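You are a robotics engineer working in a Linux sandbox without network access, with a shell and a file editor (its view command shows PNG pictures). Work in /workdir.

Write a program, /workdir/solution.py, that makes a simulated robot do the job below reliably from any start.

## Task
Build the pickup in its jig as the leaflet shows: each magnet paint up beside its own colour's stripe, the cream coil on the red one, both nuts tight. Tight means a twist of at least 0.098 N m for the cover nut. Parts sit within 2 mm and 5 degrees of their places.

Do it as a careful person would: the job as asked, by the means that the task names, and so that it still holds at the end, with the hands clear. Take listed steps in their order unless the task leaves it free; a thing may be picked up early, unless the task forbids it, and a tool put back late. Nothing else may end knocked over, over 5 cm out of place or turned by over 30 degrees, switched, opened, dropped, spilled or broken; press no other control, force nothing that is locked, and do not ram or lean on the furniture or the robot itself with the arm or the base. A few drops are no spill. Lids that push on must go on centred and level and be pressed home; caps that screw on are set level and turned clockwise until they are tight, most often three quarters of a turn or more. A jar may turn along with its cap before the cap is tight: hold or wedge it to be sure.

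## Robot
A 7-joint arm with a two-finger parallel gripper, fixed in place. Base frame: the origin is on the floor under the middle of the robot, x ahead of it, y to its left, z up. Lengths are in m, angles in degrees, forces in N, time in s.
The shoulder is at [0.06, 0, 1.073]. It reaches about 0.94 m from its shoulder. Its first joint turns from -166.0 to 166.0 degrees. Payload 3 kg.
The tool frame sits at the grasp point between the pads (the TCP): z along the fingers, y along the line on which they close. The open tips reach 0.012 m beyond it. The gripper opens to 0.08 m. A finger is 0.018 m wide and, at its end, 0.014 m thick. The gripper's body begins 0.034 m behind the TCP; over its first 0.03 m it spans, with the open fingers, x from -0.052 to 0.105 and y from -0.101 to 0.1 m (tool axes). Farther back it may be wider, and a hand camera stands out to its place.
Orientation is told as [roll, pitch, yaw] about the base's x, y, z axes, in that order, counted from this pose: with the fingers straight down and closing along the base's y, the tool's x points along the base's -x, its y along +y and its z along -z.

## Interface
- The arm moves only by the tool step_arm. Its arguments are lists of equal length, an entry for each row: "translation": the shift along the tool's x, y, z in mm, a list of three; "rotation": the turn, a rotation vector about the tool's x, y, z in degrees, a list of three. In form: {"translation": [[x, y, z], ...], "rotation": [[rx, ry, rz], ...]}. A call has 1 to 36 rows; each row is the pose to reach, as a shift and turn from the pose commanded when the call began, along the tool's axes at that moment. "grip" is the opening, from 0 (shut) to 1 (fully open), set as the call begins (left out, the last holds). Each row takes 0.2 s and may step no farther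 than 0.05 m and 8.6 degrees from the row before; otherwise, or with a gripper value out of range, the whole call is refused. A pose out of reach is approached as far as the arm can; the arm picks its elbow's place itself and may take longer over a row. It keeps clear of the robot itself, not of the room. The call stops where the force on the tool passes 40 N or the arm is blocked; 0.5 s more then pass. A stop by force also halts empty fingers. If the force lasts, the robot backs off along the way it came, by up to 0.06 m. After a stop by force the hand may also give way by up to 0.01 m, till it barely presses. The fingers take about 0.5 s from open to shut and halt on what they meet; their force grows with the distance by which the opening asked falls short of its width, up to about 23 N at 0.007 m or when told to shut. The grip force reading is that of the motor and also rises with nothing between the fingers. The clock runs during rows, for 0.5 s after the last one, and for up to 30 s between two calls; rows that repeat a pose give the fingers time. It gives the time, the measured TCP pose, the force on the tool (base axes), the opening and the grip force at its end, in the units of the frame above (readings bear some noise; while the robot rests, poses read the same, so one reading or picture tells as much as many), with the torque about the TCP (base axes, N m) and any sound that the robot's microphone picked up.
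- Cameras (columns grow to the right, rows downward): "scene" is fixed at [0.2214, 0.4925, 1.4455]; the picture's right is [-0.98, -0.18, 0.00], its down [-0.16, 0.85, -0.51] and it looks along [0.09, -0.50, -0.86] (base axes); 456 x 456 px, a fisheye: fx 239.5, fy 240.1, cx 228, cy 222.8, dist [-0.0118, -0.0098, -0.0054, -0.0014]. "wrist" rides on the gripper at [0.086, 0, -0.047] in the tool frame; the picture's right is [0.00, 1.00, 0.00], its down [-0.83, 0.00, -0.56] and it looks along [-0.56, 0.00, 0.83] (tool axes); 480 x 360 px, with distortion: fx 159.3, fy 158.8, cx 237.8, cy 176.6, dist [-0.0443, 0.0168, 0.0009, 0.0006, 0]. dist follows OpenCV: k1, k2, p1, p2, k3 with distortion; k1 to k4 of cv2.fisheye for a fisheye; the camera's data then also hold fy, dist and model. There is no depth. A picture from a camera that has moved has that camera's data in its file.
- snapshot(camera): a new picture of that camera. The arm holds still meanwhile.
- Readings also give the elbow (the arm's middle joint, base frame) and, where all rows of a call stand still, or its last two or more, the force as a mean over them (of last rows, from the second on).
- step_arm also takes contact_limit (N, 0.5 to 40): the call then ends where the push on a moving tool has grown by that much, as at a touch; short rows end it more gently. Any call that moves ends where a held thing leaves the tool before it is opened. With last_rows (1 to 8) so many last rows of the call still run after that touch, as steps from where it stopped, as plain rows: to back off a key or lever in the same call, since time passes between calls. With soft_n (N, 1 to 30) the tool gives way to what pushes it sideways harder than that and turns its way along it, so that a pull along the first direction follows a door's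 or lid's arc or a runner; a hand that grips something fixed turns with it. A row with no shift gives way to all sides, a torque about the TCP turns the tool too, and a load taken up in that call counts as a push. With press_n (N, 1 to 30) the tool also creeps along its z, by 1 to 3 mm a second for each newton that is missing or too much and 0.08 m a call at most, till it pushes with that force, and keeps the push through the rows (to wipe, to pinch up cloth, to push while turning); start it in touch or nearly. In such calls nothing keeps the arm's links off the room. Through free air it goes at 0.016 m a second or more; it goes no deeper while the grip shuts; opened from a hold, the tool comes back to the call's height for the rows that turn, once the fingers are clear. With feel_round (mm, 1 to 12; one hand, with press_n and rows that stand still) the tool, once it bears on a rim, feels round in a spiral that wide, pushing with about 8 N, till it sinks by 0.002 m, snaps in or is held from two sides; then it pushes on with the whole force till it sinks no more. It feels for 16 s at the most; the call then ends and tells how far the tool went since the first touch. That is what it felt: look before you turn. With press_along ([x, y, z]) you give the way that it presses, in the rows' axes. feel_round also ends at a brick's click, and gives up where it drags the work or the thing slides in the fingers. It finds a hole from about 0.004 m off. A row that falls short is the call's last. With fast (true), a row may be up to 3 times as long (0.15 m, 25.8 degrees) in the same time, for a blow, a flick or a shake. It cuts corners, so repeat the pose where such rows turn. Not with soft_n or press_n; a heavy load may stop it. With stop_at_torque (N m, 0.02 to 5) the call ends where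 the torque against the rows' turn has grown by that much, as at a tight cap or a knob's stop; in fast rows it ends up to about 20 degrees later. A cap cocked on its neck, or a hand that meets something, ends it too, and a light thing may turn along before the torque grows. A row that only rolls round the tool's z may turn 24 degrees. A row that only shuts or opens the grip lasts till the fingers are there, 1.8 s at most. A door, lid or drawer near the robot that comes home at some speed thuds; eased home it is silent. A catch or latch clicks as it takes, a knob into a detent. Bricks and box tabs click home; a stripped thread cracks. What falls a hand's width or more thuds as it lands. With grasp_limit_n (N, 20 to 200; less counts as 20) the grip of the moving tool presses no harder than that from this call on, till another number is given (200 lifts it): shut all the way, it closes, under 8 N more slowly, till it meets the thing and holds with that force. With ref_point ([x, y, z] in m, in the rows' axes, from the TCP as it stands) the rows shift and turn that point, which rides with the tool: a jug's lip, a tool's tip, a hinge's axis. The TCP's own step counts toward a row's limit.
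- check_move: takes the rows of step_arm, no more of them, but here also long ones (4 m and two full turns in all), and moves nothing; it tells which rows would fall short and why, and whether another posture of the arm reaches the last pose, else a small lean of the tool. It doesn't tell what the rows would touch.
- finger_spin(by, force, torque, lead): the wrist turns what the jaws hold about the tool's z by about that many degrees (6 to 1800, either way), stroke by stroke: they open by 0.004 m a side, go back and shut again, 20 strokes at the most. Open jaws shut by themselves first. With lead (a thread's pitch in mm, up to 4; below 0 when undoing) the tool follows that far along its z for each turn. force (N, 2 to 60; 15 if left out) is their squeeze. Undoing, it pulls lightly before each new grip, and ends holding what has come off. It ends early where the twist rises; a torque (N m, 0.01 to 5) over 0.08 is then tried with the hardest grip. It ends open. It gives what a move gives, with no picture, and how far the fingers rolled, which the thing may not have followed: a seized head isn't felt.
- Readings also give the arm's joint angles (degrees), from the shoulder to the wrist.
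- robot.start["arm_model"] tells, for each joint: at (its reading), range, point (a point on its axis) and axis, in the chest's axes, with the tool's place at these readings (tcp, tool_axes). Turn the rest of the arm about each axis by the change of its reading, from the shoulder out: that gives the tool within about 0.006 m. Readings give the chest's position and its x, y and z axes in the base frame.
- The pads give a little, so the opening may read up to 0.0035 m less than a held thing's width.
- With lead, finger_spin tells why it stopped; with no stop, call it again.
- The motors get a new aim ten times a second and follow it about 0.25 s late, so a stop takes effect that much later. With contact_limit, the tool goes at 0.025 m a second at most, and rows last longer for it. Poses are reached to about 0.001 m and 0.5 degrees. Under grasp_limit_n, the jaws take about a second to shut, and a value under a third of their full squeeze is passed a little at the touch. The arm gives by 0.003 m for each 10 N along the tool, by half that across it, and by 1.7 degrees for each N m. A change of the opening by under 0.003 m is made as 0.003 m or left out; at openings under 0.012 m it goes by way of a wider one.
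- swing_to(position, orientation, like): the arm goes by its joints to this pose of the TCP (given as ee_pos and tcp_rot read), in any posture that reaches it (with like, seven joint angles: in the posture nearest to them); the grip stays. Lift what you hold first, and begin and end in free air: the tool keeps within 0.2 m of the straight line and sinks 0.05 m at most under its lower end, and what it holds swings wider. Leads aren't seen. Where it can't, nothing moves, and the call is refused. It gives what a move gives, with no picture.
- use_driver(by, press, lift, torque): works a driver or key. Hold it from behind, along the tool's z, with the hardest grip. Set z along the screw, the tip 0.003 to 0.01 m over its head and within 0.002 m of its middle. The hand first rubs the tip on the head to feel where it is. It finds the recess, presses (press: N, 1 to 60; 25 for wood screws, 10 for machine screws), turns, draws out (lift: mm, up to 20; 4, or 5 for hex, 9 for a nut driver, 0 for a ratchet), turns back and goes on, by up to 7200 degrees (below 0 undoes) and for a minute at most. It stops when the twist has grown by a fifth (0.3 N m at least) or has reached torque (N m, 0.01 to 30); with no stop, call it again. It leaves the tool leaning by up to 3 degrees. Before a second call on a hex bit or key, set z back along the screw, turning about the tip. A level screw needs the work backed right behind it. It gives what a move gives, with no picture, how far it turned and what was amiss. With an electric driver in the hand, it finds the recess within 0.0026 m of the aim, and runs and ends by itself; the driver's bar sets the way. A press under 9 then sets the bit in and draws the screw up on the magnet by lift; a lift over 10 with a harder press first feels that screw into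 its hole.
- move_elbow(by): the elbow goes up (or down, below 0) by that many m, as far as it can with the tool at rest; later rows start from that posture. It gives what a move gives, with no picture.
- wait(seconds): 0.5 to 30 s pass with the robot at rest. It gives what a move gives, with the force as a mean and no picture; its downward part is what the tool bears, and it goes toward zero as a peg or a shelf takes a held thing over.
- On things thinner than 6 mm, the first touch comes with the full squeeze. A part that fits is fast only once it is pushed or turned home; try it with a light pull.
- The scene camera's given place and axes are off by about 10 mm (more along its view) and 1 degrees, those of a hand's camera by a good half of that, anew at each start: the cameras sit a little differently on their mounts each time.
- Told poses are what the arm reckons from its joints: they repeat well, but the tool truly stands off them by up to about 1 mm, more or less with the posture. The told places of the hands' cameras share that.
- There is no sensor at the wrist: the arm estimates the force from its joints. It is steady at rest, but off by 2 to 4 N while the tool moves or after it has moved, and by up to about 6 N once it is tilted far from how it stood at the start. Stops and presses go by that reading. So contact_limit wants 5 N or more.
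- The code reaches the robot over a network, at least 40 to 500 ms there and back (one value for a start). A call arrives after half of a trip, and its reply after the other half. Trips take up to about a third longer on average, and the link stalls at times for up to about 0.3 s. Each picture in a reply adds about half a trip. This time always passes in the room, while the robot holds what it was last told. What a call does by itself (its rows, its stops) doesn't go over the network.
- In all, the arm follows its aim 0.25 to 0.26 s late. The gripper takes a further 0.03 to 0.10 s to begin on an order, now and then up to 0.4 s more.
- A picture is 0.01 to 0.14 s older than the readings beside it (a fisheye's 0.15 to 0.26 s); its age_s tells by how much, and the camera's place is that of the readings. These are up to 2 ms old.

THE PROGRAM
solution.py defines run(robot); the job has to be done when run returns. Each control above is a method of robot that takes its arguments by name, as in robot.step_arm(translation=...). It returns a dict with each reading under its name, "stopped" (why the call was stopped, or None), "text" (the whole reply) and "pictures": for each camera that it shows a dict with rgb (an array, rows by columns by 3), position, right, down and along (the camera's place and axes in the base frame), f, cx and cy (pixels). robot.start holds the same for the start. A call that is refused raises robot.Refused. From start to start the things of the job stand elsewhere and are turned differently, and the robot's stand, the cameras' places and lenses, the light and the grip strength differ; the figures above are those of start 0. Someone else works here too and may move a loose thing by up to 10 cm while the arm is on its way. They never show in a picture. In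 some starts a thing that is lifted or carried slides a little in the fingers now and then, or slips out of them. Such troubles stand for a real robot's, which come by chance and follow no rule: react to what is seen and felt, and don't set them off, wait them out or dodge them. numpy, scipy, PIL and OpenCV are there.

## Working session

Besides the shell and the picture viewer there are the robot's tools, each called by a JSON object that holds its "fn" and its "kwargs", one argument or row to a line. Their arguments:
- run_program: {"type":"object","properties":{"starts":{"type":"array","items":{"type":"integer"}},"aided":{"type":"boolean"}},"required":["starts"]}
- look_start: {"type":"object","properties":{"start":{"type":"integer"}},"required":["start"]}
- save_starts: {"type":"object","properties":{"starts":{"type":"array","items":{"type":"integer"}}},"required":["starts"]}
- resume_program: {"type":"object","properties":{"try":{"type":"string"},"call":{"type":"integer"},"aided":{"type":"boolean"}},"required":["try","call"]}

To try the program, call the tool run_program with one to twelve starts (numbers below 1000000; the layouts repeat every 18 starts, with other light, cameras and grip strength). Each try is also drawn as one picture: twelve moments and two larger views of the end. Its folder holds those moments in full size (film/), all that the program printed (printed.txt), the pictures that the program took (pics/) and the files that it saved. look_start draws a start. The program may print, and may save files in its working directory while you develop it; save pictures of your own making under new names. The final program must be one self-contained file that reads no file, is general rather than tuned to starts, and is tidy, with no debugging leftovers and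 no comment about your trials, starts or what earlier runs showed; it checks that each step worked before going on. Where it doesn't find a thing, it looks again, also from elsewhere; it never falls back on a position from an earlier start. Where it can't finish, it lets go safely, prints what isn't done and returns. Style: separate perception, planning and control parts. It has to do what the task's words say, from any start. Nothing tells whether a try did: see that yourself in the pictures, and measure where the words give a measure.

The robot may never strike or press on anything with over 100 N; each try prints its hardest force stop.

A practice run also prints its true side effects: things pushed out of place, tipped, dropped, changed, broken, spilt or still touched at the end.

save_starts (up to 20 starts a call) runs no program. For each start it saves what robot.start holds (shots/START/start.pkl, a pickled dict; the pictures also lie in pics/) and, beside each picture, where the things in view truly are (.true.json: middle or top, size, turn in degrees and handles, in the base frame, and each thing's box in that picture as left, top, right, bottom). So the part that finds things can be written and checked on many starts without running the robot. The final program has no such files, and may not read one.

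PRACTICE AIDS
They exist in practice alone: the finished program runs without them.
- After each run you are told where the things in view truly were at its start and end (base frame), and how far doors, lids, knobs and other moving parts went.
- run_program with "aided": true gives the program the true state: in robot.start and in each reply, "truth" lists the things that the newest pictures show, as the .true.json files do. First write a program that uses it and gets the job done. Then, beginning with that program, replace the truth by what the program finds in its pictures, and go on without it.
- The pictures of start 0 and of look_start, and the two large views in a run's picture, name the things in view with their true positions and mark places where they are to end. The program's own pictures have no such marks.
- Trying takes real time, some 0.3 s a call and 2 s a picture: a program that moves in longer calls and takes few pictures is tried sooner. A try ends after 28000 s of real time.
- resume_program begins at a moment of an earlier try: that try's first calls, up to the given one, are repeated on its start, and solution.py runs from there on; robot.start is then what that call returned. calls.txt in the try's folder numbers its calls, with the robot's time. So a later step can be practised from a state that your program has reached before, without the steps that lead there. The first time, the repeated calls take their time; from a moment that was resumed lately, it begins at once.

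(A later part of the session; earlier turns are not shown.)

```bash
cd /workdir; f(){ grep -v "F \[.*\] gap [0-9.]* \[\"joints allow[^]]*\]\"\]$" $1 | cut -c1-200; }
f runs/020_start7/printed.txt | sed -n 4,50p | grep -v "seen\|visit\|pick"; echo; f runs/020_start4/printed.txt | awk '/Setback/{n++} n<4' | grep -v "^\S* *\(visit\|pick\)" | tail -n +5
```

```text
[66|32] [('cover', 208, 36, -12, 2.06), ('basep', -12, -160, -12, 1.97), ('cream', 326, -112, -12, 2.04), ('black', 103, -129, -12, 1.91), ('red m', -231, 25, 2, 1.79), ('blue ', -210, 75, 2, 1.86), (
[66|32] move_aside pole piece[26.  6.  0.]b1.83
[73|35]    lower off [ 0.37 -0.84 -0.01]
[75|36]     gap 8.399999999999999 grasp [ 0.   0.  25.3] tilt 0
[76|36]  set_down
[78|37]     held pole piece [-0.2  1.6 -0.9] tilt 1 vs 1 
[80|38]      held pole piece [-0.5  0.8 -0. ] tilt 1 vs 1 
[80|38]   lower off [-0.07 -0.27  0.49]
[83|38] move_aside pole piece[-15. -14.   0.]b1.74
[90|41]    lower off [ 0.01 -0.48  0.44]
[92|42]     gap 8.6 grasp [ 0.   0.  25.3] tilt 0
[93|42]  set_down
[95|43]     held pole piece [ 0.8  1.9 -0.1] tilt 1 vs 1 
[97|44]      held pole piece [ 0.5  1.2 -0. ] tilt 1 vs 1 
[97|44]   lower off [-0.07 -0.26  0.48]
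[100|44] fetch baseplate(0, 0, 0)
[107|47]    lower off [ 0.07 -0.62 -0.37]
[109|48]     gap 52.8 grasp [26.   0.  19.3] tilt 0
[110|48] insert baseplate(0, 0, 0)
[112|49]    held baseplate [-0.5  0.8  0. ] tilt 0 vs 0 yaw 0
[114|50]     held baseplate [-0.7  0.3  0.3] tilt 0 vs 0 yaw 0
[114|50]  lower off [-0.54  0.29  0.67]
[117|50] check baseplate[0. 0. 0.]b1.00
[120|52] fetch red magnet(0, -12.8, 2)
[127|55]    lower off [ 0.24 -0.63 -0.08]
[129|56]     gap 21.499999999999996 grasp [ 0.   0.  13.8] tilt 0
[130|56] insert red magnet(0, -12.8, 2)
[132|57]    held red magnet [-1.7  0.8  0. ] tilt 0 vs 0 yaw 180
[134|58]     held red magnet [-2.   0.6 -0.3] tilt 0 vs 0 yaw 180

[66|32] move_aside pole piece[ 44. -14.   0.]b1.96
[68|33]      seen pole piece 1 shown 0.77 moved [0.3 0.4] 0.0 | true [1.5 0.5 0. ]  tilt 0
[70|34]       seen pole piece 2 shown 0.69 moved [ 0. -0.] 0.0 | true [1.5 0.5 0. ]  tilt 0
[73|35]    lower off [0.4  0.5  0.26]
[75|36]     gap 7.9 grasp [ 0.   0.  25.3] tilt 0
[76|36]  set_down
[78|37]     held pole piece [-0.4 -1.8 -0.6] tilt 2 vs 0 
[80|38]      held pole piece [ 0.1 -1.6  0.1] tilt 2 vs 0 
[80|38]   lower off [0.15 0.46 0.59]
[83|38] move_aside pole piece[-44.  16.   0.]b1.57
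[85|39]      seen pole piece 1 shown 0.74 moved [0.8 0.5] 0.0 | true [1.5 1.2 0. ]  tilt 0
[87|40]       seen pole piece 2 shown 0.65 moved [-0.1 -0.1] 0.0 | true [1.5 1.3 0. ]  tilt 0
[90|41]    lower off [0.07 0.3  0.37]
[92|42]     gap 7.9 grasp [ 0.   0.  25.3] tilt 0
[93|42]  set_down
[95|43]     held pole piece [-2.  -1.5  0. ] tilt 0 vs 0 
[97|44]      held pole piece [-1.  -0.8  0.4] tilt 0 vs 0 
[97|44]   lower off [0.13 0.31 0.85]
[100|44] move_aside pole piece[ 15. -33.   0.]b1.54
[102|45]      seen pole piece 1 shown 0.61 moved [-0.2  0.2] 0.0 | true [ 1.  -0.2  0. ]  tilt 0
[104|46]       seen pole piece 2 shown 0.60 moved [ 0.  -0.2] 0.0 | true [0.9 0.1 0. ]  tilt 0
[107|47]    lower off [0.19 0.66 0.6 ]
[109|48]     gap 8.3 grasp [ 0.   0.  25.3] tilt 0
[110|48]  set_down
[112|49]     held pole piece [-0.5 -1.5 -0.3] tilt 0 vs 0 
[114|50]      held pole piece [-0.4 -1.  -0.2] tilt 0 vs 0 
[114|50]   lower off [0.31 0.17 0.3 ]
[117|50] fetch baseplate(0, 0, 0)
[119|51]      seen baseplate 1 shown 0.84 moved [0.6 0. ] 0.1 | true [ 1.3 -0.2  0. ] -0.3 tilt 0
[121|52]       seen baseplate 2 shown 0.85 moved [-0.3 -0.1] 0.0 | true [ 1.6 -0.1  0. ] -0.3 tilt 0
[124|53]    lower off [0.14 0.13 0.05]
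[126|54]     gap 52.6 grasp [26.  -0.  19.3] tilt 0
[127|54] insert baseplate(0, 0, 0)
[129|55]    held baseplate [ 1.2 -0.5  0.1] tilt 0 vs 0 yaw -0
[131|56]     held baseplate [ 1.1 -0.5  0.3] tilt 0 vs 0 yaw -1
[131|56]  lower off [-0.07  0.27  0.81]
[134|56] check baseplate[0. 0. 0.]b1.00
[135|57]    seen baseplate 1 shown 0.67 moved [-0.2  0.1] 0.1 | true [ 1.4 -0.1  0. ] 179.6 tilt 0
[137|58]    seen baseplate 2 shown 0.76 moved [-0.4  0.4] 0.1 | true [ 1.6 -0.4  0. ] 179.6 tilt 0
[137|58] fetch red magnet(0, -12.8, 2)
[139|59]      seen red magnet 1 shown 0.96 moved [1.2 0.7] -0.2 | true [-0.1  0.3  0. ] -0.7 tilt 0
[139|59]  move_aside red magnet[-213.   88.    2.]b1.92
[141|60]        seen red magnet 2 shown 0.64 moved [-0.1 -0. ] -0.1 | true [0.  0.3 0. ] -0.6 tilt 0
[144|61]     lower off [-0.07 -0.14  0.  ]
[146|62]      gap 21.6 grasp [ 0.  -2.6 13.8] tilt 12
[147|62]   set_down
[149|63]      held red magnet [ 0.3 -1.5  0.4] tilt 12 vs 0 yaw -0
[151|64]       held red magnet [ 0.2 -0.6  0.2] tilt 12 vs 0 yaw -0
[151|64]    lower off [1.48 0.24 2.72]
[156|65]      seen red magnet 1 shown 0.88 moved [-0.7  1.2] -0.1 | true [1.3 0.1 0. ] 0.1 tilt 0
[158|66]       seen red magnet 2 shown 0.93 moved [-0.  -0.1] -0.0 | true [1.3 0.2 0. ] 0.1 tilt 0
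[161|67]    lower off [ 0.05  0.45 -0.31]
[163|68]     gap 21.2 grasp [ 0.   0.  13.8] tilt 0
[164|68] insert red magnet(0, -12.8, 2)
[166|69]    held red magnet [ 1.  -1.6 -0.6] tilt 0 vs 0 yaw -0
[168|70]     held red magnet [ 0.9 -1.1  0.3] tilt 0 vs 0 yaw -0
[168|70]  lower off [0.16 0.58 0.82]
[171|70] check red magnet[ -1. -13.   2.]b1.00
[172|71]    seen red magnet 1 shown 0.92 moved [0.4 0.1] 0.5 | true [1.2 0.6 0. ] 0.1 tilt 0
[174|72]    seen red magnet 2 shown 0.70 moved [0.3 0.8] 0.7 | true [ 1.3 -0.1  0. ] -0.1 tilt 0
[174|72] fetch blue magnet(0, 12.8, 2)
[176|73]      seen blue magnet 1 shown 0.97 moved [0.1 1. ] -0.3 | true [1.8 0.  0. ] -0.8 tilt 0
[176|73]  move_aside blue magnet[-235.  137.    2.]b1.89
[176|73]   make_room blue magnet[-235.  137.    2.]b1.89
[176|73]    slide magnet rest[-224.  112.  -12.]b1.00
[178|74]         seen magnet rest 1 shown 0.88 moved [0.3 1. ] -0.1 | true [1.6 0.  0. ] -0.8 tilt 0
[180|75]         seen magnet rest 2 shown 0.75 moved [-0.1 -0.1] 0.0 | true [1.7 0.2 0. ] -0.8 tilt 0
[183|76]      lower off [ 0.1   0.19 -0.45]
[185|77]       gap 7.199999999999999 grasp [ 29.  -47.3  20.2] tilt 6
[191|78]      seen blue magnet 1 shown 0.88 moved [-1.4  1.6] 0.5 | true [0.7 0.2 0. ] -0.4 tilt 0
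[191|78]  move_aside blue magnet[-189.   93.    2.]b1.89
[193|79]        seen blue magnet 2 shown 0.67 moved [-0.8 -0.1] -0.6 | true [1.5 0.3 0. ] 0.2 tilt 0
[196|80]     lower off [-0.17 -0.16  0.04]
[198|81]      gap 21.6 grasp [ 0.  -2.6 13.8] tilt 12
[199|81]   set_down
[201|82]      held blue magnet [ 0.5 -0.6  0.1] tilt 12 vs 0 yaw -0
[203|83]       held blue magnet [ 0.7 -1.4 -0.1] tilt 12 vs 0 yaw -0
[203|83]    lower off [0.59 0.01 2.41]
[208|84]      seen blue magnet 1 shown 0.97 moved [-0.5  0.9] 0.1 | true [ 2.  -0.4  0. ] -0.4 tilt 0
[210|85]       seen blue magnet 2 shown 0.92 moved [ 0.  -0.1] 0.0 | true [ 2.  -0.3  0. ] -0.4 tilt 0
[213|86]    lower off [0.   0.36 0.24]
[215|87]     gap 21.2 grasp [ 0.   0.  14.8] tilt 0
[216|87] insert blue magnet(0, 12.8, 2)
[218|88]    held blue magnet [ 1.1 -1.4 -0. ] tilt 0 vs 0 yaw -0
[220|89]     held blue magnet [ 1.5 -1.  -0.5] tilt 0 vs 0 yaw -0
[220|89]  lower off [-0.06  0.82  0.18]
[223|89] check blue magnet[-1. 13.  2.]b1.00
[224|90]    seen blue magnet 1 shown 0.97 moved [0.4 0. ] 0.7 | true [1.2 0.5 0. ] -0.1 tilt 0
[226|91]    seen blue magnet 2 shown 0.74 moved [-0.1  1. ] 0.8 | true [ 1.7 -0.5  0. ] -0.2 tilt 0
[226|91] slide magnet rest[-176.   68.  -12.]b1.00
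[228|92]      seen magnet rest 1 shown 0.93 moved [-2.4  0.8] 0.9 | true [1.7 0.1 0. ] -0.7 tilt 0
[230|93]      seen magnet rest 2 shown 0.90 moved [-0.   0.1] 0.0 | true [ 1.7 -0.   0. ] -0.7 tilt 0
[233|94]   lower off [-0.41 -0.04  0.43]
[235|95]    gap 6.8 grasp [-29.  -30.   20.3] tilt 0
Setback: stopped in row 10: the force on the tool changed by as much as was asked; the commanded pose now lies on the row's line, as far along as the tool got
[236|95] recover
[238|95]  set_down
[240|96]     held magnet rest [-1.5 -3.4 -0.1] tilt 0 vs 0 yaw 1
[242|97]      held magnet rest [-2.  -3.1 -0.1] tilt 0 vs 0 yaw 1
[242|97]   lower off [ 0.73 -0.16  0.28]
[245|97] look_over_bench
[286|117] [('cover', 220, 40, -12, 1.83), ('cream', 163, -164, -12, 1.64), ('black', 216, -65, -12, 1.63), ('magne', -13, -149, -12, 1.66), ('nut', 356, 55, -12, 2.01), ('nut', 149, 143, -12, 1.9), ('
[286|117] slide magnet rest[ -13. -149.  -12.]b1.66
[288|118]      seen magnet rest 1 shown 0.92 moved [ 0.3 -0.5] 0.0
[290|119]      seen magnet rest 2 shown 0.83 moved [-0.1  0. ] -0.1
[293|120]   lower off [ 0.1   0.11 -0.18]
[295|121]    gap 7.199999999999999 grasp [29.   0.  20.3] tilt 0
Setback: stopped in row 19: the force on the tool changed by as much as was asked; the commanded pose now lies on the row's line, as far along as the tool got
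[296|121] recover
[298|121]  set_down
[300|122]     held magnet rest [-1.3  2.2  0.2] tilt 1 vs 1 yaw 0
[302|123]      held magnet rest [-1.   2.4  0.3] tilt 0 vs 0 yaw 0
[302|123]   lower off [0.6  0.78 0.63]
[305|123] look_over_bench
[346|143] [('cover', 220, 40, -12, 1.82), ('cream', 163, -164, -12, 1.65), ('black', 216, -65, -12, 1.6), ('magne', -19, -149, -12, 1.72), ('nut', 150, 143, -12, 2.0), ('nut', 356, 55, -12, 1.97), ('p
[346|143] slide magnet rest[ -19. -149.  -12.]b1.72
[348|144]      seen magnet rest 1 shown 0.93 moved [ 0.4 -0.5] 0.3 | true [0.9 0.3 0. ] 0.0 tilt 0
[350|145]      seen magnet rest 2 shown 0.79 moved [-0.2 -0. ] -0.2 | true [1.1 0.3 0. ] 0.2 tilt 0
[353|146]   lower off [ 0.17 -0.02 -0.29]
[355|147]    gap 7.199999999999999 grasp [29.  46.  20.3] tilt 0
Setback: stopped in row 16: the force on the tool changed by as much as was asked; the commanded pose now lies on the row's line, as far along as the tool got
[356|147] recover
[358|147]  set_down
[360|148]     held magnet rest [-0.9  1.3 -0.1] tilt 0 vs 0 yaw 1
[362|149]      held magnet rest [-1.1  1.3 -0.3] tilt 0 vs 0 yaw 0
[362|149]   lower off [-0.06 -0.11  0.27]
[365|149] look_over_bench
[406|169] [('cover', 220, 40, -12, 1.85), ('cream', 163, -164, -12, 1.63), ('black', 216, -65, -12, 1.62), ('magne', -17, -136, -12, 1.65), ('nut', 150, 143, -12, 2.04), ('nut', 356, 55, -12, 2.01), (
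[406|169] slide magnet rest[ -17. -136.  -12.]b1.65
[408|170]      seen magnet rest 1 shown 0.94 moved [0.2 0. ] 0.1
[410|171]      seen magnet rest 2 shown 0.86 moved [-0.1 -0.1] -0.1 | true [1.7 0.6 0. ] -0.4 tilt 0
[413|172]   lower off [-0.24  0.37 -0.25]
[415|173]    gap 7.199999999999999 grasp [29.  46.  20.3] tilt 0
```

```bash
cd /workdir; f(){ grep -v "F \[.*\] gap [0-9.]* \[\"joints allow[^]]*\]\"\]$" $1 | cut -c1-170; }
f runs/020_start1/printed.txt | awk '/Setback/{n++} n<5' | grep  "held\|Setback\|!\|insert\|move_a\|set_down\|look_over\|grasp.*tilt [1-9]\|lower off.*[1-9]\.[0-9]* *\]" | tail -n +2
```

```text
[66|32] move_aside pole piece[-44.   6.   0.]b1.89
[76|36]  set_down
[78|37]     held pole piece [ 1.5 -0.5  0.4] tilt 0 vs 0 
[80|38]      held pole piece [ 1.4 -0.8  0.3] tilt 0 vs 0 
[93|42] insert baseplate(0, 0, 0)
[95|43]    held baseplate [1.8 0.9 0.2] tilt 0 vs 0 yaw -180
[97|44]     held baseplate [1.3 1.4 0.1] tilt 0 vs 0 yaw 180
[113|50] insert red magnet(0, -12.8, 2)
[115|51]    held red magnet [ 1.8  1.  -0.5] tilt 0 vs 0 yaw -0
[117|52]     held red magnet [ 0.8  1.  -0.5] tilt 0 vs 0 yaw -0
[117|52]  lower off [-0.13  0.31  1.  ]
[133|58] insert blue magnet(0, 12.8, 2)
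[135|59]    held blue magnet [ 1.4  1.6 -0.3] tilt 0 vs 0 yaw 1
[137|60]     held blue magnet [ 2.1  1.1 -0.4] tilt 0 vs 0 yaw 1
[153|66] insert black coil(0, 12.8, 8)
[155|67]    held black coil [ 0.7  1.2 -0.5] tilt 0 vs 0 yaw -0
[157|68]     held black coil [ 0.5  0.9 -0.5] tilt 0 vs 0 yaw -0
[173|74] insert cream coil(0, -12.8, 8)
[175|75]    held cream coil [0.6 1.2 0.1] tilt 0 vs 0 yaw -1
[177|76]     held cream coil [ 1.6  1.1 -0.1] tilt 0 vs 0 yaw 0
[193|82] insert pole piece(-36, 12.8, 8)
[195|83]    held pole piece [ 0.6  1.5 -0. ] tilt 0 vs 0 
[197|84]     held pole piece [0.7 1.6 0. ] tilt 0 vs 0 
[204|86]  lower off [ 0.64 -0.31  3.62]
[216|90] insert pole piece(-36, -12.8, 8)
[218|91]    held pole piece [0.9 1.1 0.3] tilt 0 vs 0 
[220|92]     held pole piece [0.8 1.4 0. ] tilt 0 vs 0 
[227|94]  lower off [-0.41  0.21  3.44]
[239|98] insert pole piece(-18, 12.8, 8)
[241|99]    held pole piece [1.9 0.8 4.1] tilt 2 vs 0 
[243|100]     held pole piece [1.6 1.5 4.1] tilt 2 vs 0 
[250|102]  lower off [0.31 0.44 3.46]
[262|106] insert pole piece(-18, -12.8, 8)
[264|107]    held pole piece [ 1.2  1.3 -0.2] tilt 1 vs 0 
[266|108]     held pole piece [ 0.9  0.6 -0.6] tilt 1 vs 0 
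[273|110]  lower off [ 0.57 -0.11  3.53]
[285|114] insert pole piece(0, 12.8, 8)
[287|115]    held pole piece [1.1 0.8 0.7] tilt 0 vs 0 
[289|116]     held pole piece [1.  0.7 0.4] tilt 0 vs 0 
[296|118]  lower off [-0.35 -0.08  3.22]
[308|122] insert pole piece(0, -12.8, 8)
[310|123]    held pole piece [ 0.5  1.4 -0.3] tilt 0 vs 0 
[312|124]     held pole piece [0.9 0.6 0.3] tilt 0 vs 0 
[319|126]  lower off [0.44 0.31 3.37]
[331|130] insert pole piece(18, 12.8, 8)
[333|131]    held pole piece [1.  1.1 0.5] tilt 0 vs 0 
[335|132]     held pole piece [1.2 1.2 0.6] tilt 0 vs 0 
[342|134]  lower off [0.36 0.09 3.49]
[354|138] insert pole piece(18, -12.8, 8)
[356|139]    held pole piece [ 0.9  0.8 -0.3] tilt 0 vs 0 
[358|140]     held pole piece [0.8 1.6 0.5] tilt 0 vs 0 
[365|142]  lower off [-0.14  0.3   3.41]
Setback: the fingers shut to 0 mm on the pole piece
[379|145] look_over_bench
[422|166]  move_aside pole piece[-259.  -42.  -12.]b1.89
[429|169]      gap 8.0 grasp [ 6.4  6.4 24.2] tilt 24
[430|169]   set_down
[432|170]      held pole piece [ 0.8 -1.8 -0. ] tilt 0 vs 0 
[434|171]       held pole piece [ 1.2 -1.5  0.5] tilt 0 vs 0 
[447|175] insert pole piece(36, 12.8, 8)
[449|176]    held pole piece [ 1.2  0.4 -0.3] tilt 0 vs 0 
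[451|177]     held pole piece [0.8 0.9 0.4] tilt 0 vs 0 
[458|179]  lower off [0.25 0.83 3.47]
[462|180]  move_aside lying pole piece[-40.  85. -12.]b1.74
[470|183]   set_down
[472|184]      held lying pole piece [ 0.7  1.7 -0.1] tilt 91 vs 0 
[474|185]       held lying pole piece [ 1.1  1.4 -0.5] tilt 91 vs 0 
[486|189]     gap 8.0 grasp [-7.8  0.  16.4] tilt 40
[487|189]  set_down
[489|190]     held lying pole piece [ 1.  -0.7 -1. ] tilt 2 vs 90 
[504|195] insert pole piece(36, -12.8, 8)
[506|196]    held pole piece [ 0.9  1.4 -0.2] tilt 0 vs 0 
[508|197]     held pole piece [ 0.7  1.  -0.2] tilt 0 vs 0 
[515|199]  lower off [-0.14 -0.15  3.31]
[519|200]  move_aside cover[135. 104. -12.]b2.08
[526|203]      gap 57.2 grasp [21.3 -0.  19.2] tilt 6
[527|203]   set_down
[529|204]      held cover [-1.1  0.5  0.7] tilt 0 vs 0 yaw -180
[531|205]       held cover [-0.5  0.7  0.3] tilt 0 vs 0 yaw -180
[544|209] insert cover(0, 0, 8.5)
[546|210]    held cover [ 0.2  0.7 -0.4] tilt 0 vs 0 yaw 179
[548|211]     held cover [0.3 1.3 0.2] tilt 0 vs 0 yaw 179
[548|211]  lower off [0.44 0.12 1.36]
[564|217] insert nut(-61.0, 0, 25)
[568|219]  lower off [ 0.12 -0.5   3.87]
[569|219]     ! finger_spin  F [0.4, -1.2, 0.3] gap 0.0252 ['fingers rolled: 720.0', 'strokes: 6']
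[570|219]     ! finger_spin  F [1.2, -0.7, 1.2] gap 0.0252 ['fingers rolled: 720.0', 'strokes: 5']
[571|219]     ! finger_spin  F [-0.2, 0.0, 1.4] gap 0.0252 ['fingers rolled: 720.0', 'strokes: 5']
[572|219]     ! finger_spin  F [0.9, -0.3, 0.6] gap 0.0248 ['fingers rolled: 564.0', 'strokes: 8']
[573|219]     ! finger_spin  F [1.1, -1.3, 1.6] gap 0.0248 ['fingers rolled: 720.0', 'strokes: 6']
Setback: the nut doesn't tighten
[575|219]  set_down
[577|220]     held nut [ -2.1 102.5 -24.3] tilt 0 vs 0 
[579|221]      held nut [ -1.1 105.5 -38.1] tilt 0 vs 0 
[582|221] look_over_bench
[633|245] insert nut(-61.0, 0, 25)
[637|247]  lower off [-0.37 -0.28 11.11]
[638|247]     ! step_arm  F [2.0, -0.1, 6.2] gap 0.015 ["joints allow a turn about the tool's z of: [230.0, -180.0]", 'the tool went since the first touch: [0.0029, -0.00
Setback: the nut stops 11 mm short of its seat
[641|248]  set_down
[643|249]     held nut [-0.2 -1.5  0.5] tilt 0 vs 0 
[645|250]      held nut [ 0.3 -1.4 -0.8] tilt 0 vs 0 
[648|250] look_over_bench
[699|274] insert nut(-61.0, 0, 25)
[703|276]  lower off [-0.35  0.21 11.08]
[704|276]     ! step_arm  F [3.9, -2.6, 8.0] gap 0.0148 ["joints allow a turn about the tool's z of: [230.0, -180.0]", 'the tool went since the first touch: [-0.0019, -0.
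Setback: the nut stops 10 mm short of its seat
[707|277]  set_down
[709|278]     held nut [ 1.4 -0.1 -0.9] tilt 0 vs 0 
[711|279]      held nut [ 1.5  0.5 -0.8] tilt 0 vs 0 
[714|279] look_over_bench
```

```bash
cd /workdir && wc -l src/*.py dbg.py && cat src/p9_job.py
```

```text
   99 src/p1_camera.py
  159 src/p2_view.py
  145 src/p3_edges.py
   63 src/p4_jig.py
  152 src/p5_parts.py
  202 src/p6_find.py
  272 src/p7_plan.py
  125 src/p8_arm.py
  323 src/p9_job.py
   14 src/x_find.py
    1 src/x_mount.py
   18 src/x_nut.py
   93 src/x_phys.py
   39 src/x_survey.py
   28 src/x_t.py
   22 src/x_unhook.py
   73 dbg.py
 1828 total
# ======================================================================================
# Control: the job
# ======================================================================================

HIGH_Z = BENCH_Z + 0.31
NUT_TORQUE = 0.15

# Tool poses round the jig that show the camera's mount: ahead and aside (m), height (m), turn and lean.
CALIBRATION_LOOKS = [(0, 0, 0.14, 0, 0), (0.05, 0, 0.085, 0, 22), (0.03, 0, 0.06, 0, 0), (-0.005, 0, 0.085, 0, -22),
                     (0.05, 0, 0.065, -90, 0), (0.02, 0, 0.1, -45, 0), (0.02, 0, 0.1, 45, 0), (0.05, 0, 0.065, 90, 0),
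                     (0, 0.12, 0.145, 0, 0), (0, -0.1, 0.145, 0, 0)]
# Tool places in the bench's frame from which all of the bench is seen.
SURVEY_LOOKS = ([(x, y, 0.157) for x, way in ((-0.34, 1), (-0.14, -1), (0.06, 1), (0.25, -1))
                 for y in (-0.15, -0.01, 0.12)[::way]]
                + [(0.25, -0.15, 0.3), (0.44, -0.1, 0.3), (0.42, 0.2, 0.3), (0.25, 0.15, 0.3), (0.05, 0.04, 0.3)])
OPEN_HAND = Hand(FULL_GAP / MM)


class Job:
    """Works through the leaflet's steps, and takes up again after each setback."""

    def __init__(self, robot):
        self.arm = Arm(robot)
        self.todo = list(BUILD)
        self.built = []
        self.load = None           # the part in the fingers, in the tool's frame
        self.rest_home = None      # where the magnet rest stood, while it is slid away from there
        self.jig = self.survey = self.planner = None

    # ---- getting to know the bench

    def find_jig(self):
        arm, tried = self.arm, []
        guesses = spot_jig(arm.snapshot()) + spot_jig(arm.snapshot("scene"))
        for _ in range(8):
            guesses = [(score, pose) for score, pose in guesses if 0.3 < flat_distance(pose.p, SHOULDER) < 0.85
                       and all(flat_distance(pose.p, place) > 0.1 for place in tried)]
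            tried.append(max(guesses, key=lambda guess: guess[0])[1].p if guesses
                         else SHOULDER + 0.6 * heading(45 * len(tried)))
            way = bearing(tried[-1] - SHOULDER)
            arm.reach_out(Pose.tool(tried[-1] - 0.1 * heading(way), way).at_height(HIGH_Z))
            arm.set_gap(FULL_GAP / MM)
            view = arm.look()
            seen = spot_jig(view)
            score, jig = seen[0]
            jig, met = fit_pose([view], lambda eye: JIG_STRIPES, jig, (10, 10, 0, 0, 0, 5), (5, 3, 2))
            if met > 0.5 and score + met > 1.05:
                return jig
            guesses += seen
        raise Setback("the jig isn't to be seen")

    def measure_jig(self):
        arm, jig = self.arm, self.find_jig()
        ahead, views = bench_frame(jig).yaw + 90, []
        arm.move(Pose.tool(jig.p, ahead).at_height(HIGH_Z))
        for forward, aside, height, spin, lean in CALIBRATION_LOOKS:
            place = jig.p + forward * heading(ahead + spin) + aside * heading(ahead + 90) + height * UP
            arm.move(Pose.tool(place, ahead + spin, lean))
            views.append(arm.look())
        mount, jig, misfit = calibrate(views, jig)
        if misfit > 0.6:
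            raise Setback("the pictures of the jig don't agree")
        arm.mount, self.jig = mount, jig

    def look_over_bench(self):
        arm, bench, views = self.arm, bench_frame(self.jig), []
        if self.planner:
            self.travel(Pose.tool(bench.at([0, -0.05, 0.157]), bench.yaw + 90))
        for place in map(bench.at, SURVEY_LOOKS):
            beyond = max(0.0, flat_distance(place, SHOULDER) - 0.78)
            arm.move(Pose.tool(place - beyond * heading(bearing(place - SHOULDER)), bench.yaw + 90))
            views.append(arm.look())
        for spin in (0, 60, -60):
            arm.move(Pose.tool(self.jig.p + 0.04 * heading(bench.yaw + 90 + spin) + 0.12 * UP, bench.yaw + 90 + spin))
            views.append(arm.look())
        self.survey = Survey(views, self.jig, self.built, [seat.kind for seat in self.todo])
        self.planner = Planner(self.survey)

    def inspect(self, thing, earlier=()):
        """Takes a picture and updates the thing's pose from it; a thing that isn't there is forgotten."""
        views = [*earlier, self.arm.look()]
        pose, shown = recognise(thing, views)
        if shown < 0.3:
            self.survey.things.remove(thing)
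            raise Missing(f"the {thing.kind.name} isn't where it was seen")
        thing.pose = pose
        return views

    def visit(self, thing):
        """Looks at a thing from close above it."""
        yaw = self.planner.bench.yaw + 90
        if thing.kind in HANDLING and (grasp := self.planner.any_grasp(thing)):
            yaw = (thing.pose @ grasp).yaw
        self.travel(self.planner.viewpoint(thing, yaw))
        return self.inspect(thing)

    # ---- taking and setting down

    def travel(self, target):
        route = target and self.planner.route(self.arm.pose, target, Hand(self.arm.gap, load=self.load))
        if not route:
            raise Setback("there is no free way for the hand")
        self.arm.go(route)

    def take(self, thing, grasp, views):
        """Shuts the fingers on a thing and leaves it standing."""
        arm, handling = self.arm, HANDLING[thing.kind]
        over = max(thing.top - (thing.pose @ grasp).p[2] + TIP, 0) + 14 * MM
        self.travel(self.planner.above(thing.pose @ grasp, OPEN_HAND, over))
        self.inspect(thing, views)
        tool = thing.pose @ grasp
        arm.follow([tool.at_height(arm.pose.p[2])] * 3, grip=handling.opening * MM / FULL_GAP)
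        if arm.lower(tool).tool.p[2] > tool.p[2] + 2 * MM:
            raise Setback(f"the fingers met something over the {thing.kind.name}")
        arm.set_gap(0)
        if not -3.5 < arm.gap - handling.width < 2:
            raise Setback(f"the fingers shut to {arm.gap:.0f} mm on the {thing.kind.name}")
        self.load = Thing(thing.kind, centred(arm.snapshot().tool.inverse() @ thing.pose, thing.kind))
        self.survey.things.remove(thing)

    def pick(self, thing, grasp, views):
        self.take(thing, grasp, views)
        self.arm.move(self.arm.pose.lifted(12 * MM), step=4 * MM)

    def let_go(self, opening, thing):
        """Opens the fingers round the thing and draws the hand up from it."""
        self.arm.set_gap(opening)
        self.load = None
        self.survey.things.append(thing)
        self.withdraw()
        return thing

    def withdraw(self):
        self.arm.move(self.planner.above(self.arm.pose, OPEN_HAND, 30 * MM), step=0.01)
        self.arm.set_gap(FULL_GAP / MM)

    def set_down(self, tool, kind=None):
        """Sets the load on the bare bench, where it is then of the given kind."""
        load = self.load
        self.travel(tool and tool.lifted(12 * MM))
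        self.arm.look()
        ended = self.arm.lower(tool.lifted(-0.5 * MM), 6).tool
        if ended.p[2] > tool.p[2] + 7 * MM:
            raise Setback("something is in the way on the bench")
        middle = (ended @ load.pose).at(load.kind.size[2] * MM / 2 * UP)
        thing = Thing(kind or load.kind, Pose.level(middle, (ended @ load.pose).yaw).at_height(BENCH_Z), 3.0)
        return self.let_go(HANDLING[load.kind].opening, thing)

    def move_aside(self, thing, views=None):
        """Takes a part to a free spot, if possible one from which it can go on in one move."""
        views = views or self.visit(thing)
        grasp = self.planner.any_grasp(thing)
        if not grasp:
            return self.make_room(thing)
        self.pick(thing, grasp, views)
        self.set_down(self.planner.put_down(self.load, thing.pose.p, self.next_grasp))

    def make_room(self, thing):
        rests = [rest for rest in self.survey.of_kind(REST) if flat_distance(rest.pose.p, thing.pose.p) < 0.06]
        if blocker := self.planner.blocker(thing):
            self.move_aside(blocker)
        elif rests and thing.kind in MAGNETS:
            self.rest_home = self.rest_home or rests[0].pose
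            self.slide(rests[0], self.planner.slide(rests[0]))
        else:
            raise Setback(f"the hand can't get at the {thing.kind.name}")

    def slide(self, rest, target):
        """Slides the magnet rest along the bench by one of its rails."""
        views = self.visit(rest)
        grasp = self.planner.any_grasp(rest)
        if not grasp or not target:
            raise Setback("the magnet rest can't be slid")
        self.take(rest, grasp, views)
        shift = target.p - rest.pose.p
        self.arm.move(self.arm.pose.shifted(shift), step=4 * MM, contact_limit=15)
        for thing in [rest, *self.survey.of_kind(*MAGNETS)]:
            if thing is rest or flat_distance(thing.pose.p, target.p - shift) < 0.06:
                thing.pose = thing.pose.shifted(shift)
        self.let_go(HANDLING[REST].opening, rest)

    # ---- building

    def place_of(self, seat):
        """The seat's pose, reckoned from the part that takes it."""
        if seat.kind is BASEPLATE:
            return self.jig
        place = self.built[0].pose @ Pose.level(np.array(seat.at) * MM)
        if seat.kind is POLE:
            coil = min((thing for thing in self.built if thing.kind in COILS), key=lambda c: flat_distance(c.pose.p, place.p))
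            return coil.pose @ Pose.level([seat.at[0] * MM, 0, 0])
        return place

    def seat_for(self, thing):
        return next(seat for seat in self.todo if seat.kind is (POLE if thing.kind is LYING_POLE else thing.kind))

    def next_grasp(self, thing):
        """The grasp that brings a part on its way: into its seat or, for a lying pole, onto its foot."""
        if thing.kind is LYING_POLE:
            return self.planner.scoop(thing)
        seat = self.seat_for(thing)
        return self.planner.fitting_grasp(thing, seat, self.jig @ Pose.level(np.array(seat.at) * MM))

    def clear_jig(self):
        while strays := [thing for thing in self.survey.loose
                         if (np.abs(self.jig.local(thing.pose.p))[:2] < np.array(JIG.size[:2]) * MM / 2).all()]:
            self.move_aside(max(strays, key=lambda thing: (bool(self.planner.any_grasp(thing)), thing.belief)))

    def choose(self, kind):
        """The loose part of a kind that is surest and easiest to take."""
        things = [thing for thing in self.survey.loose if thing.kind is kind or (kind, thing.kind) == (POLE, LYING_POLE)]
        if not things:
            raise Setback(f"no {kind.name} is to be seen")
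        things.sort(key=lambda thing: (thing.kind is LYING_POLE, -thing.belief))
        return next((thing for thing in things if self.next_grasp(thing)), things[0])

    def fetch(self, seat):
        """Ends with a part for the seat in the fingers, held so that it can go in."""
        for _ in range(6):
            thing = self.choose(seat.kind)
            views = self.visit(thing)
            grasp = self.next_grasp(thing)
            if not grasp:
                self.move_aside(thing, views)
                continue
            self.pick(thing, grasp, views)
            if thing.kind is seat.kind:
                return
            self.set_down(self.planner.stand_up(self.load, thing.pose.p), POLE)
        raise Setback(f"the {seat.kind.name} can't be taken as its seat needs")

    def insert(self, seat):
        arm, place = self.arm, self.place_of(seat)
        tool = self.planner.tool_at(place, seat.kind, self.load.pose.inverse())
        self.travel(tool.lifted(seat.hover * MM))
        arm.look()
        ended = arm.lower(tool.lifted(seat.release * MM), 12 if seat.kind is POLE else 8).tool
        short = (ended.p[2] - tool.p[2]) / MM - max(seat.release, 0)
        leeway = {POLE: 3, NUT: 7}.get(seat.kind, 2)
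        if seat.kind.round and short > leeway:
            short = (arm.feel_in().tool.p[2] - tool.p[2]) / MM - max(seat.release, 0)
        if short > leeway:
            raise Setback(f"the {seat.kind.name} stops {short:.0f} mm short of its seat")
        if seat.kind is NUT and not arm.screw(NUT_TORQUE):
            raise Setback("the nut doesn't tighten")
        return self.let_go(seat.opening, Thing(seat.kind, place))

    def check(self, thing, place):
        views = [self.arm.look()]
        pose, shown = recognise(thing, views)
        if thing.kind is POLE:
            tool = Pose(place.at_height(thing.top).p + TIP * UP, self.arm.pose.R)
            self.arm.set_gap(0)
            self.arm.lower(tool.lifted(-2.5 * MM), 6)
            self.withdraw()
        else:
            self.travel(self.planner.viewpoint(thing, self.arm.pose.yaw))
            views.append(self.arm.look())
            pose, shown = recognise(thing, views)
            thing.pose = Pose.level(pose.p, place.yaw + wrap(pose.yaw - place.yaw, 180))

    def do_step(self):
        seat = self.todo[0]
        self.clear_jig()
        self.fetch(seat)
        thing = self.insert(seat)
        self.check(thing, self.place_of(seat))
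        self.built.append(thing)
        self.todo.pop(0)

    def recover(self):
        """Frees the hand after a setback, and forgets what may have changed."""
        arm = self.arm
        arm.follow([arm.pose])
        if self.load and arm.gap > HANDLING[self.load.kind].width - 3.5:
            arm.move(arm.pose.lifted(0.02), step=5 * MM)
            self.set_down(self.planner.put_down(self.load, arm.pose.p))
        else:
            self.load = None
            arm.set_gap(max(arm.gap + 6, 20))
            self.withdraw()
        self.survey = None

    def run(self):
        self.measure_jig()
        for _ in range(24):
            try:
                if not self.survey:
                    self.look_over_bench()
                if self.rest_home and not any(seat.kind in MAGNETS for seat in self.todo):
                    self.slide(self.survey.of_kind(REST)[0], self.rest_home)
                    self.rest_home = None
                if not self.todo:
                    break
                self.do_step()
            except Missing as setback:
                print("Setback:", setback)
                kinds = [POLE if thing.kind is LYING_POLE else thing.kind for thing in self.survey.loose]
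                if any(kinds.count(seat.kind) < [s.kind for s in self.todo].count(seat.kind) for seat in self.todo):
                    self.survey = None
            except Setback as setback:
                print("Setback:", setback)
                self.recover()
        self.arm.move(self.arm.pose.at_height(HIGH_Z))


class Missing(Setback):
    pass


def centred(pose, kind):
    """A part's pose in the tool's frame, once the pads have squared it between them."""
    middle = pose.at(kind.size[2] * MM / 2 * UP)
    if kind is REST:
        return pose
    axes = pose.R
    if not kind.round:
        axes = Rotation.align_vectors([[0, np.sign(axes[1, 1]), 0]], [axes[:, 1]])[0].as_matrix() @ axes
    return Pose(middle * (1, 0, 1) - axes @ (kind.size[2] * MM / 2 * UP), axes)


def run(robot):
    Job(robot).run()
```

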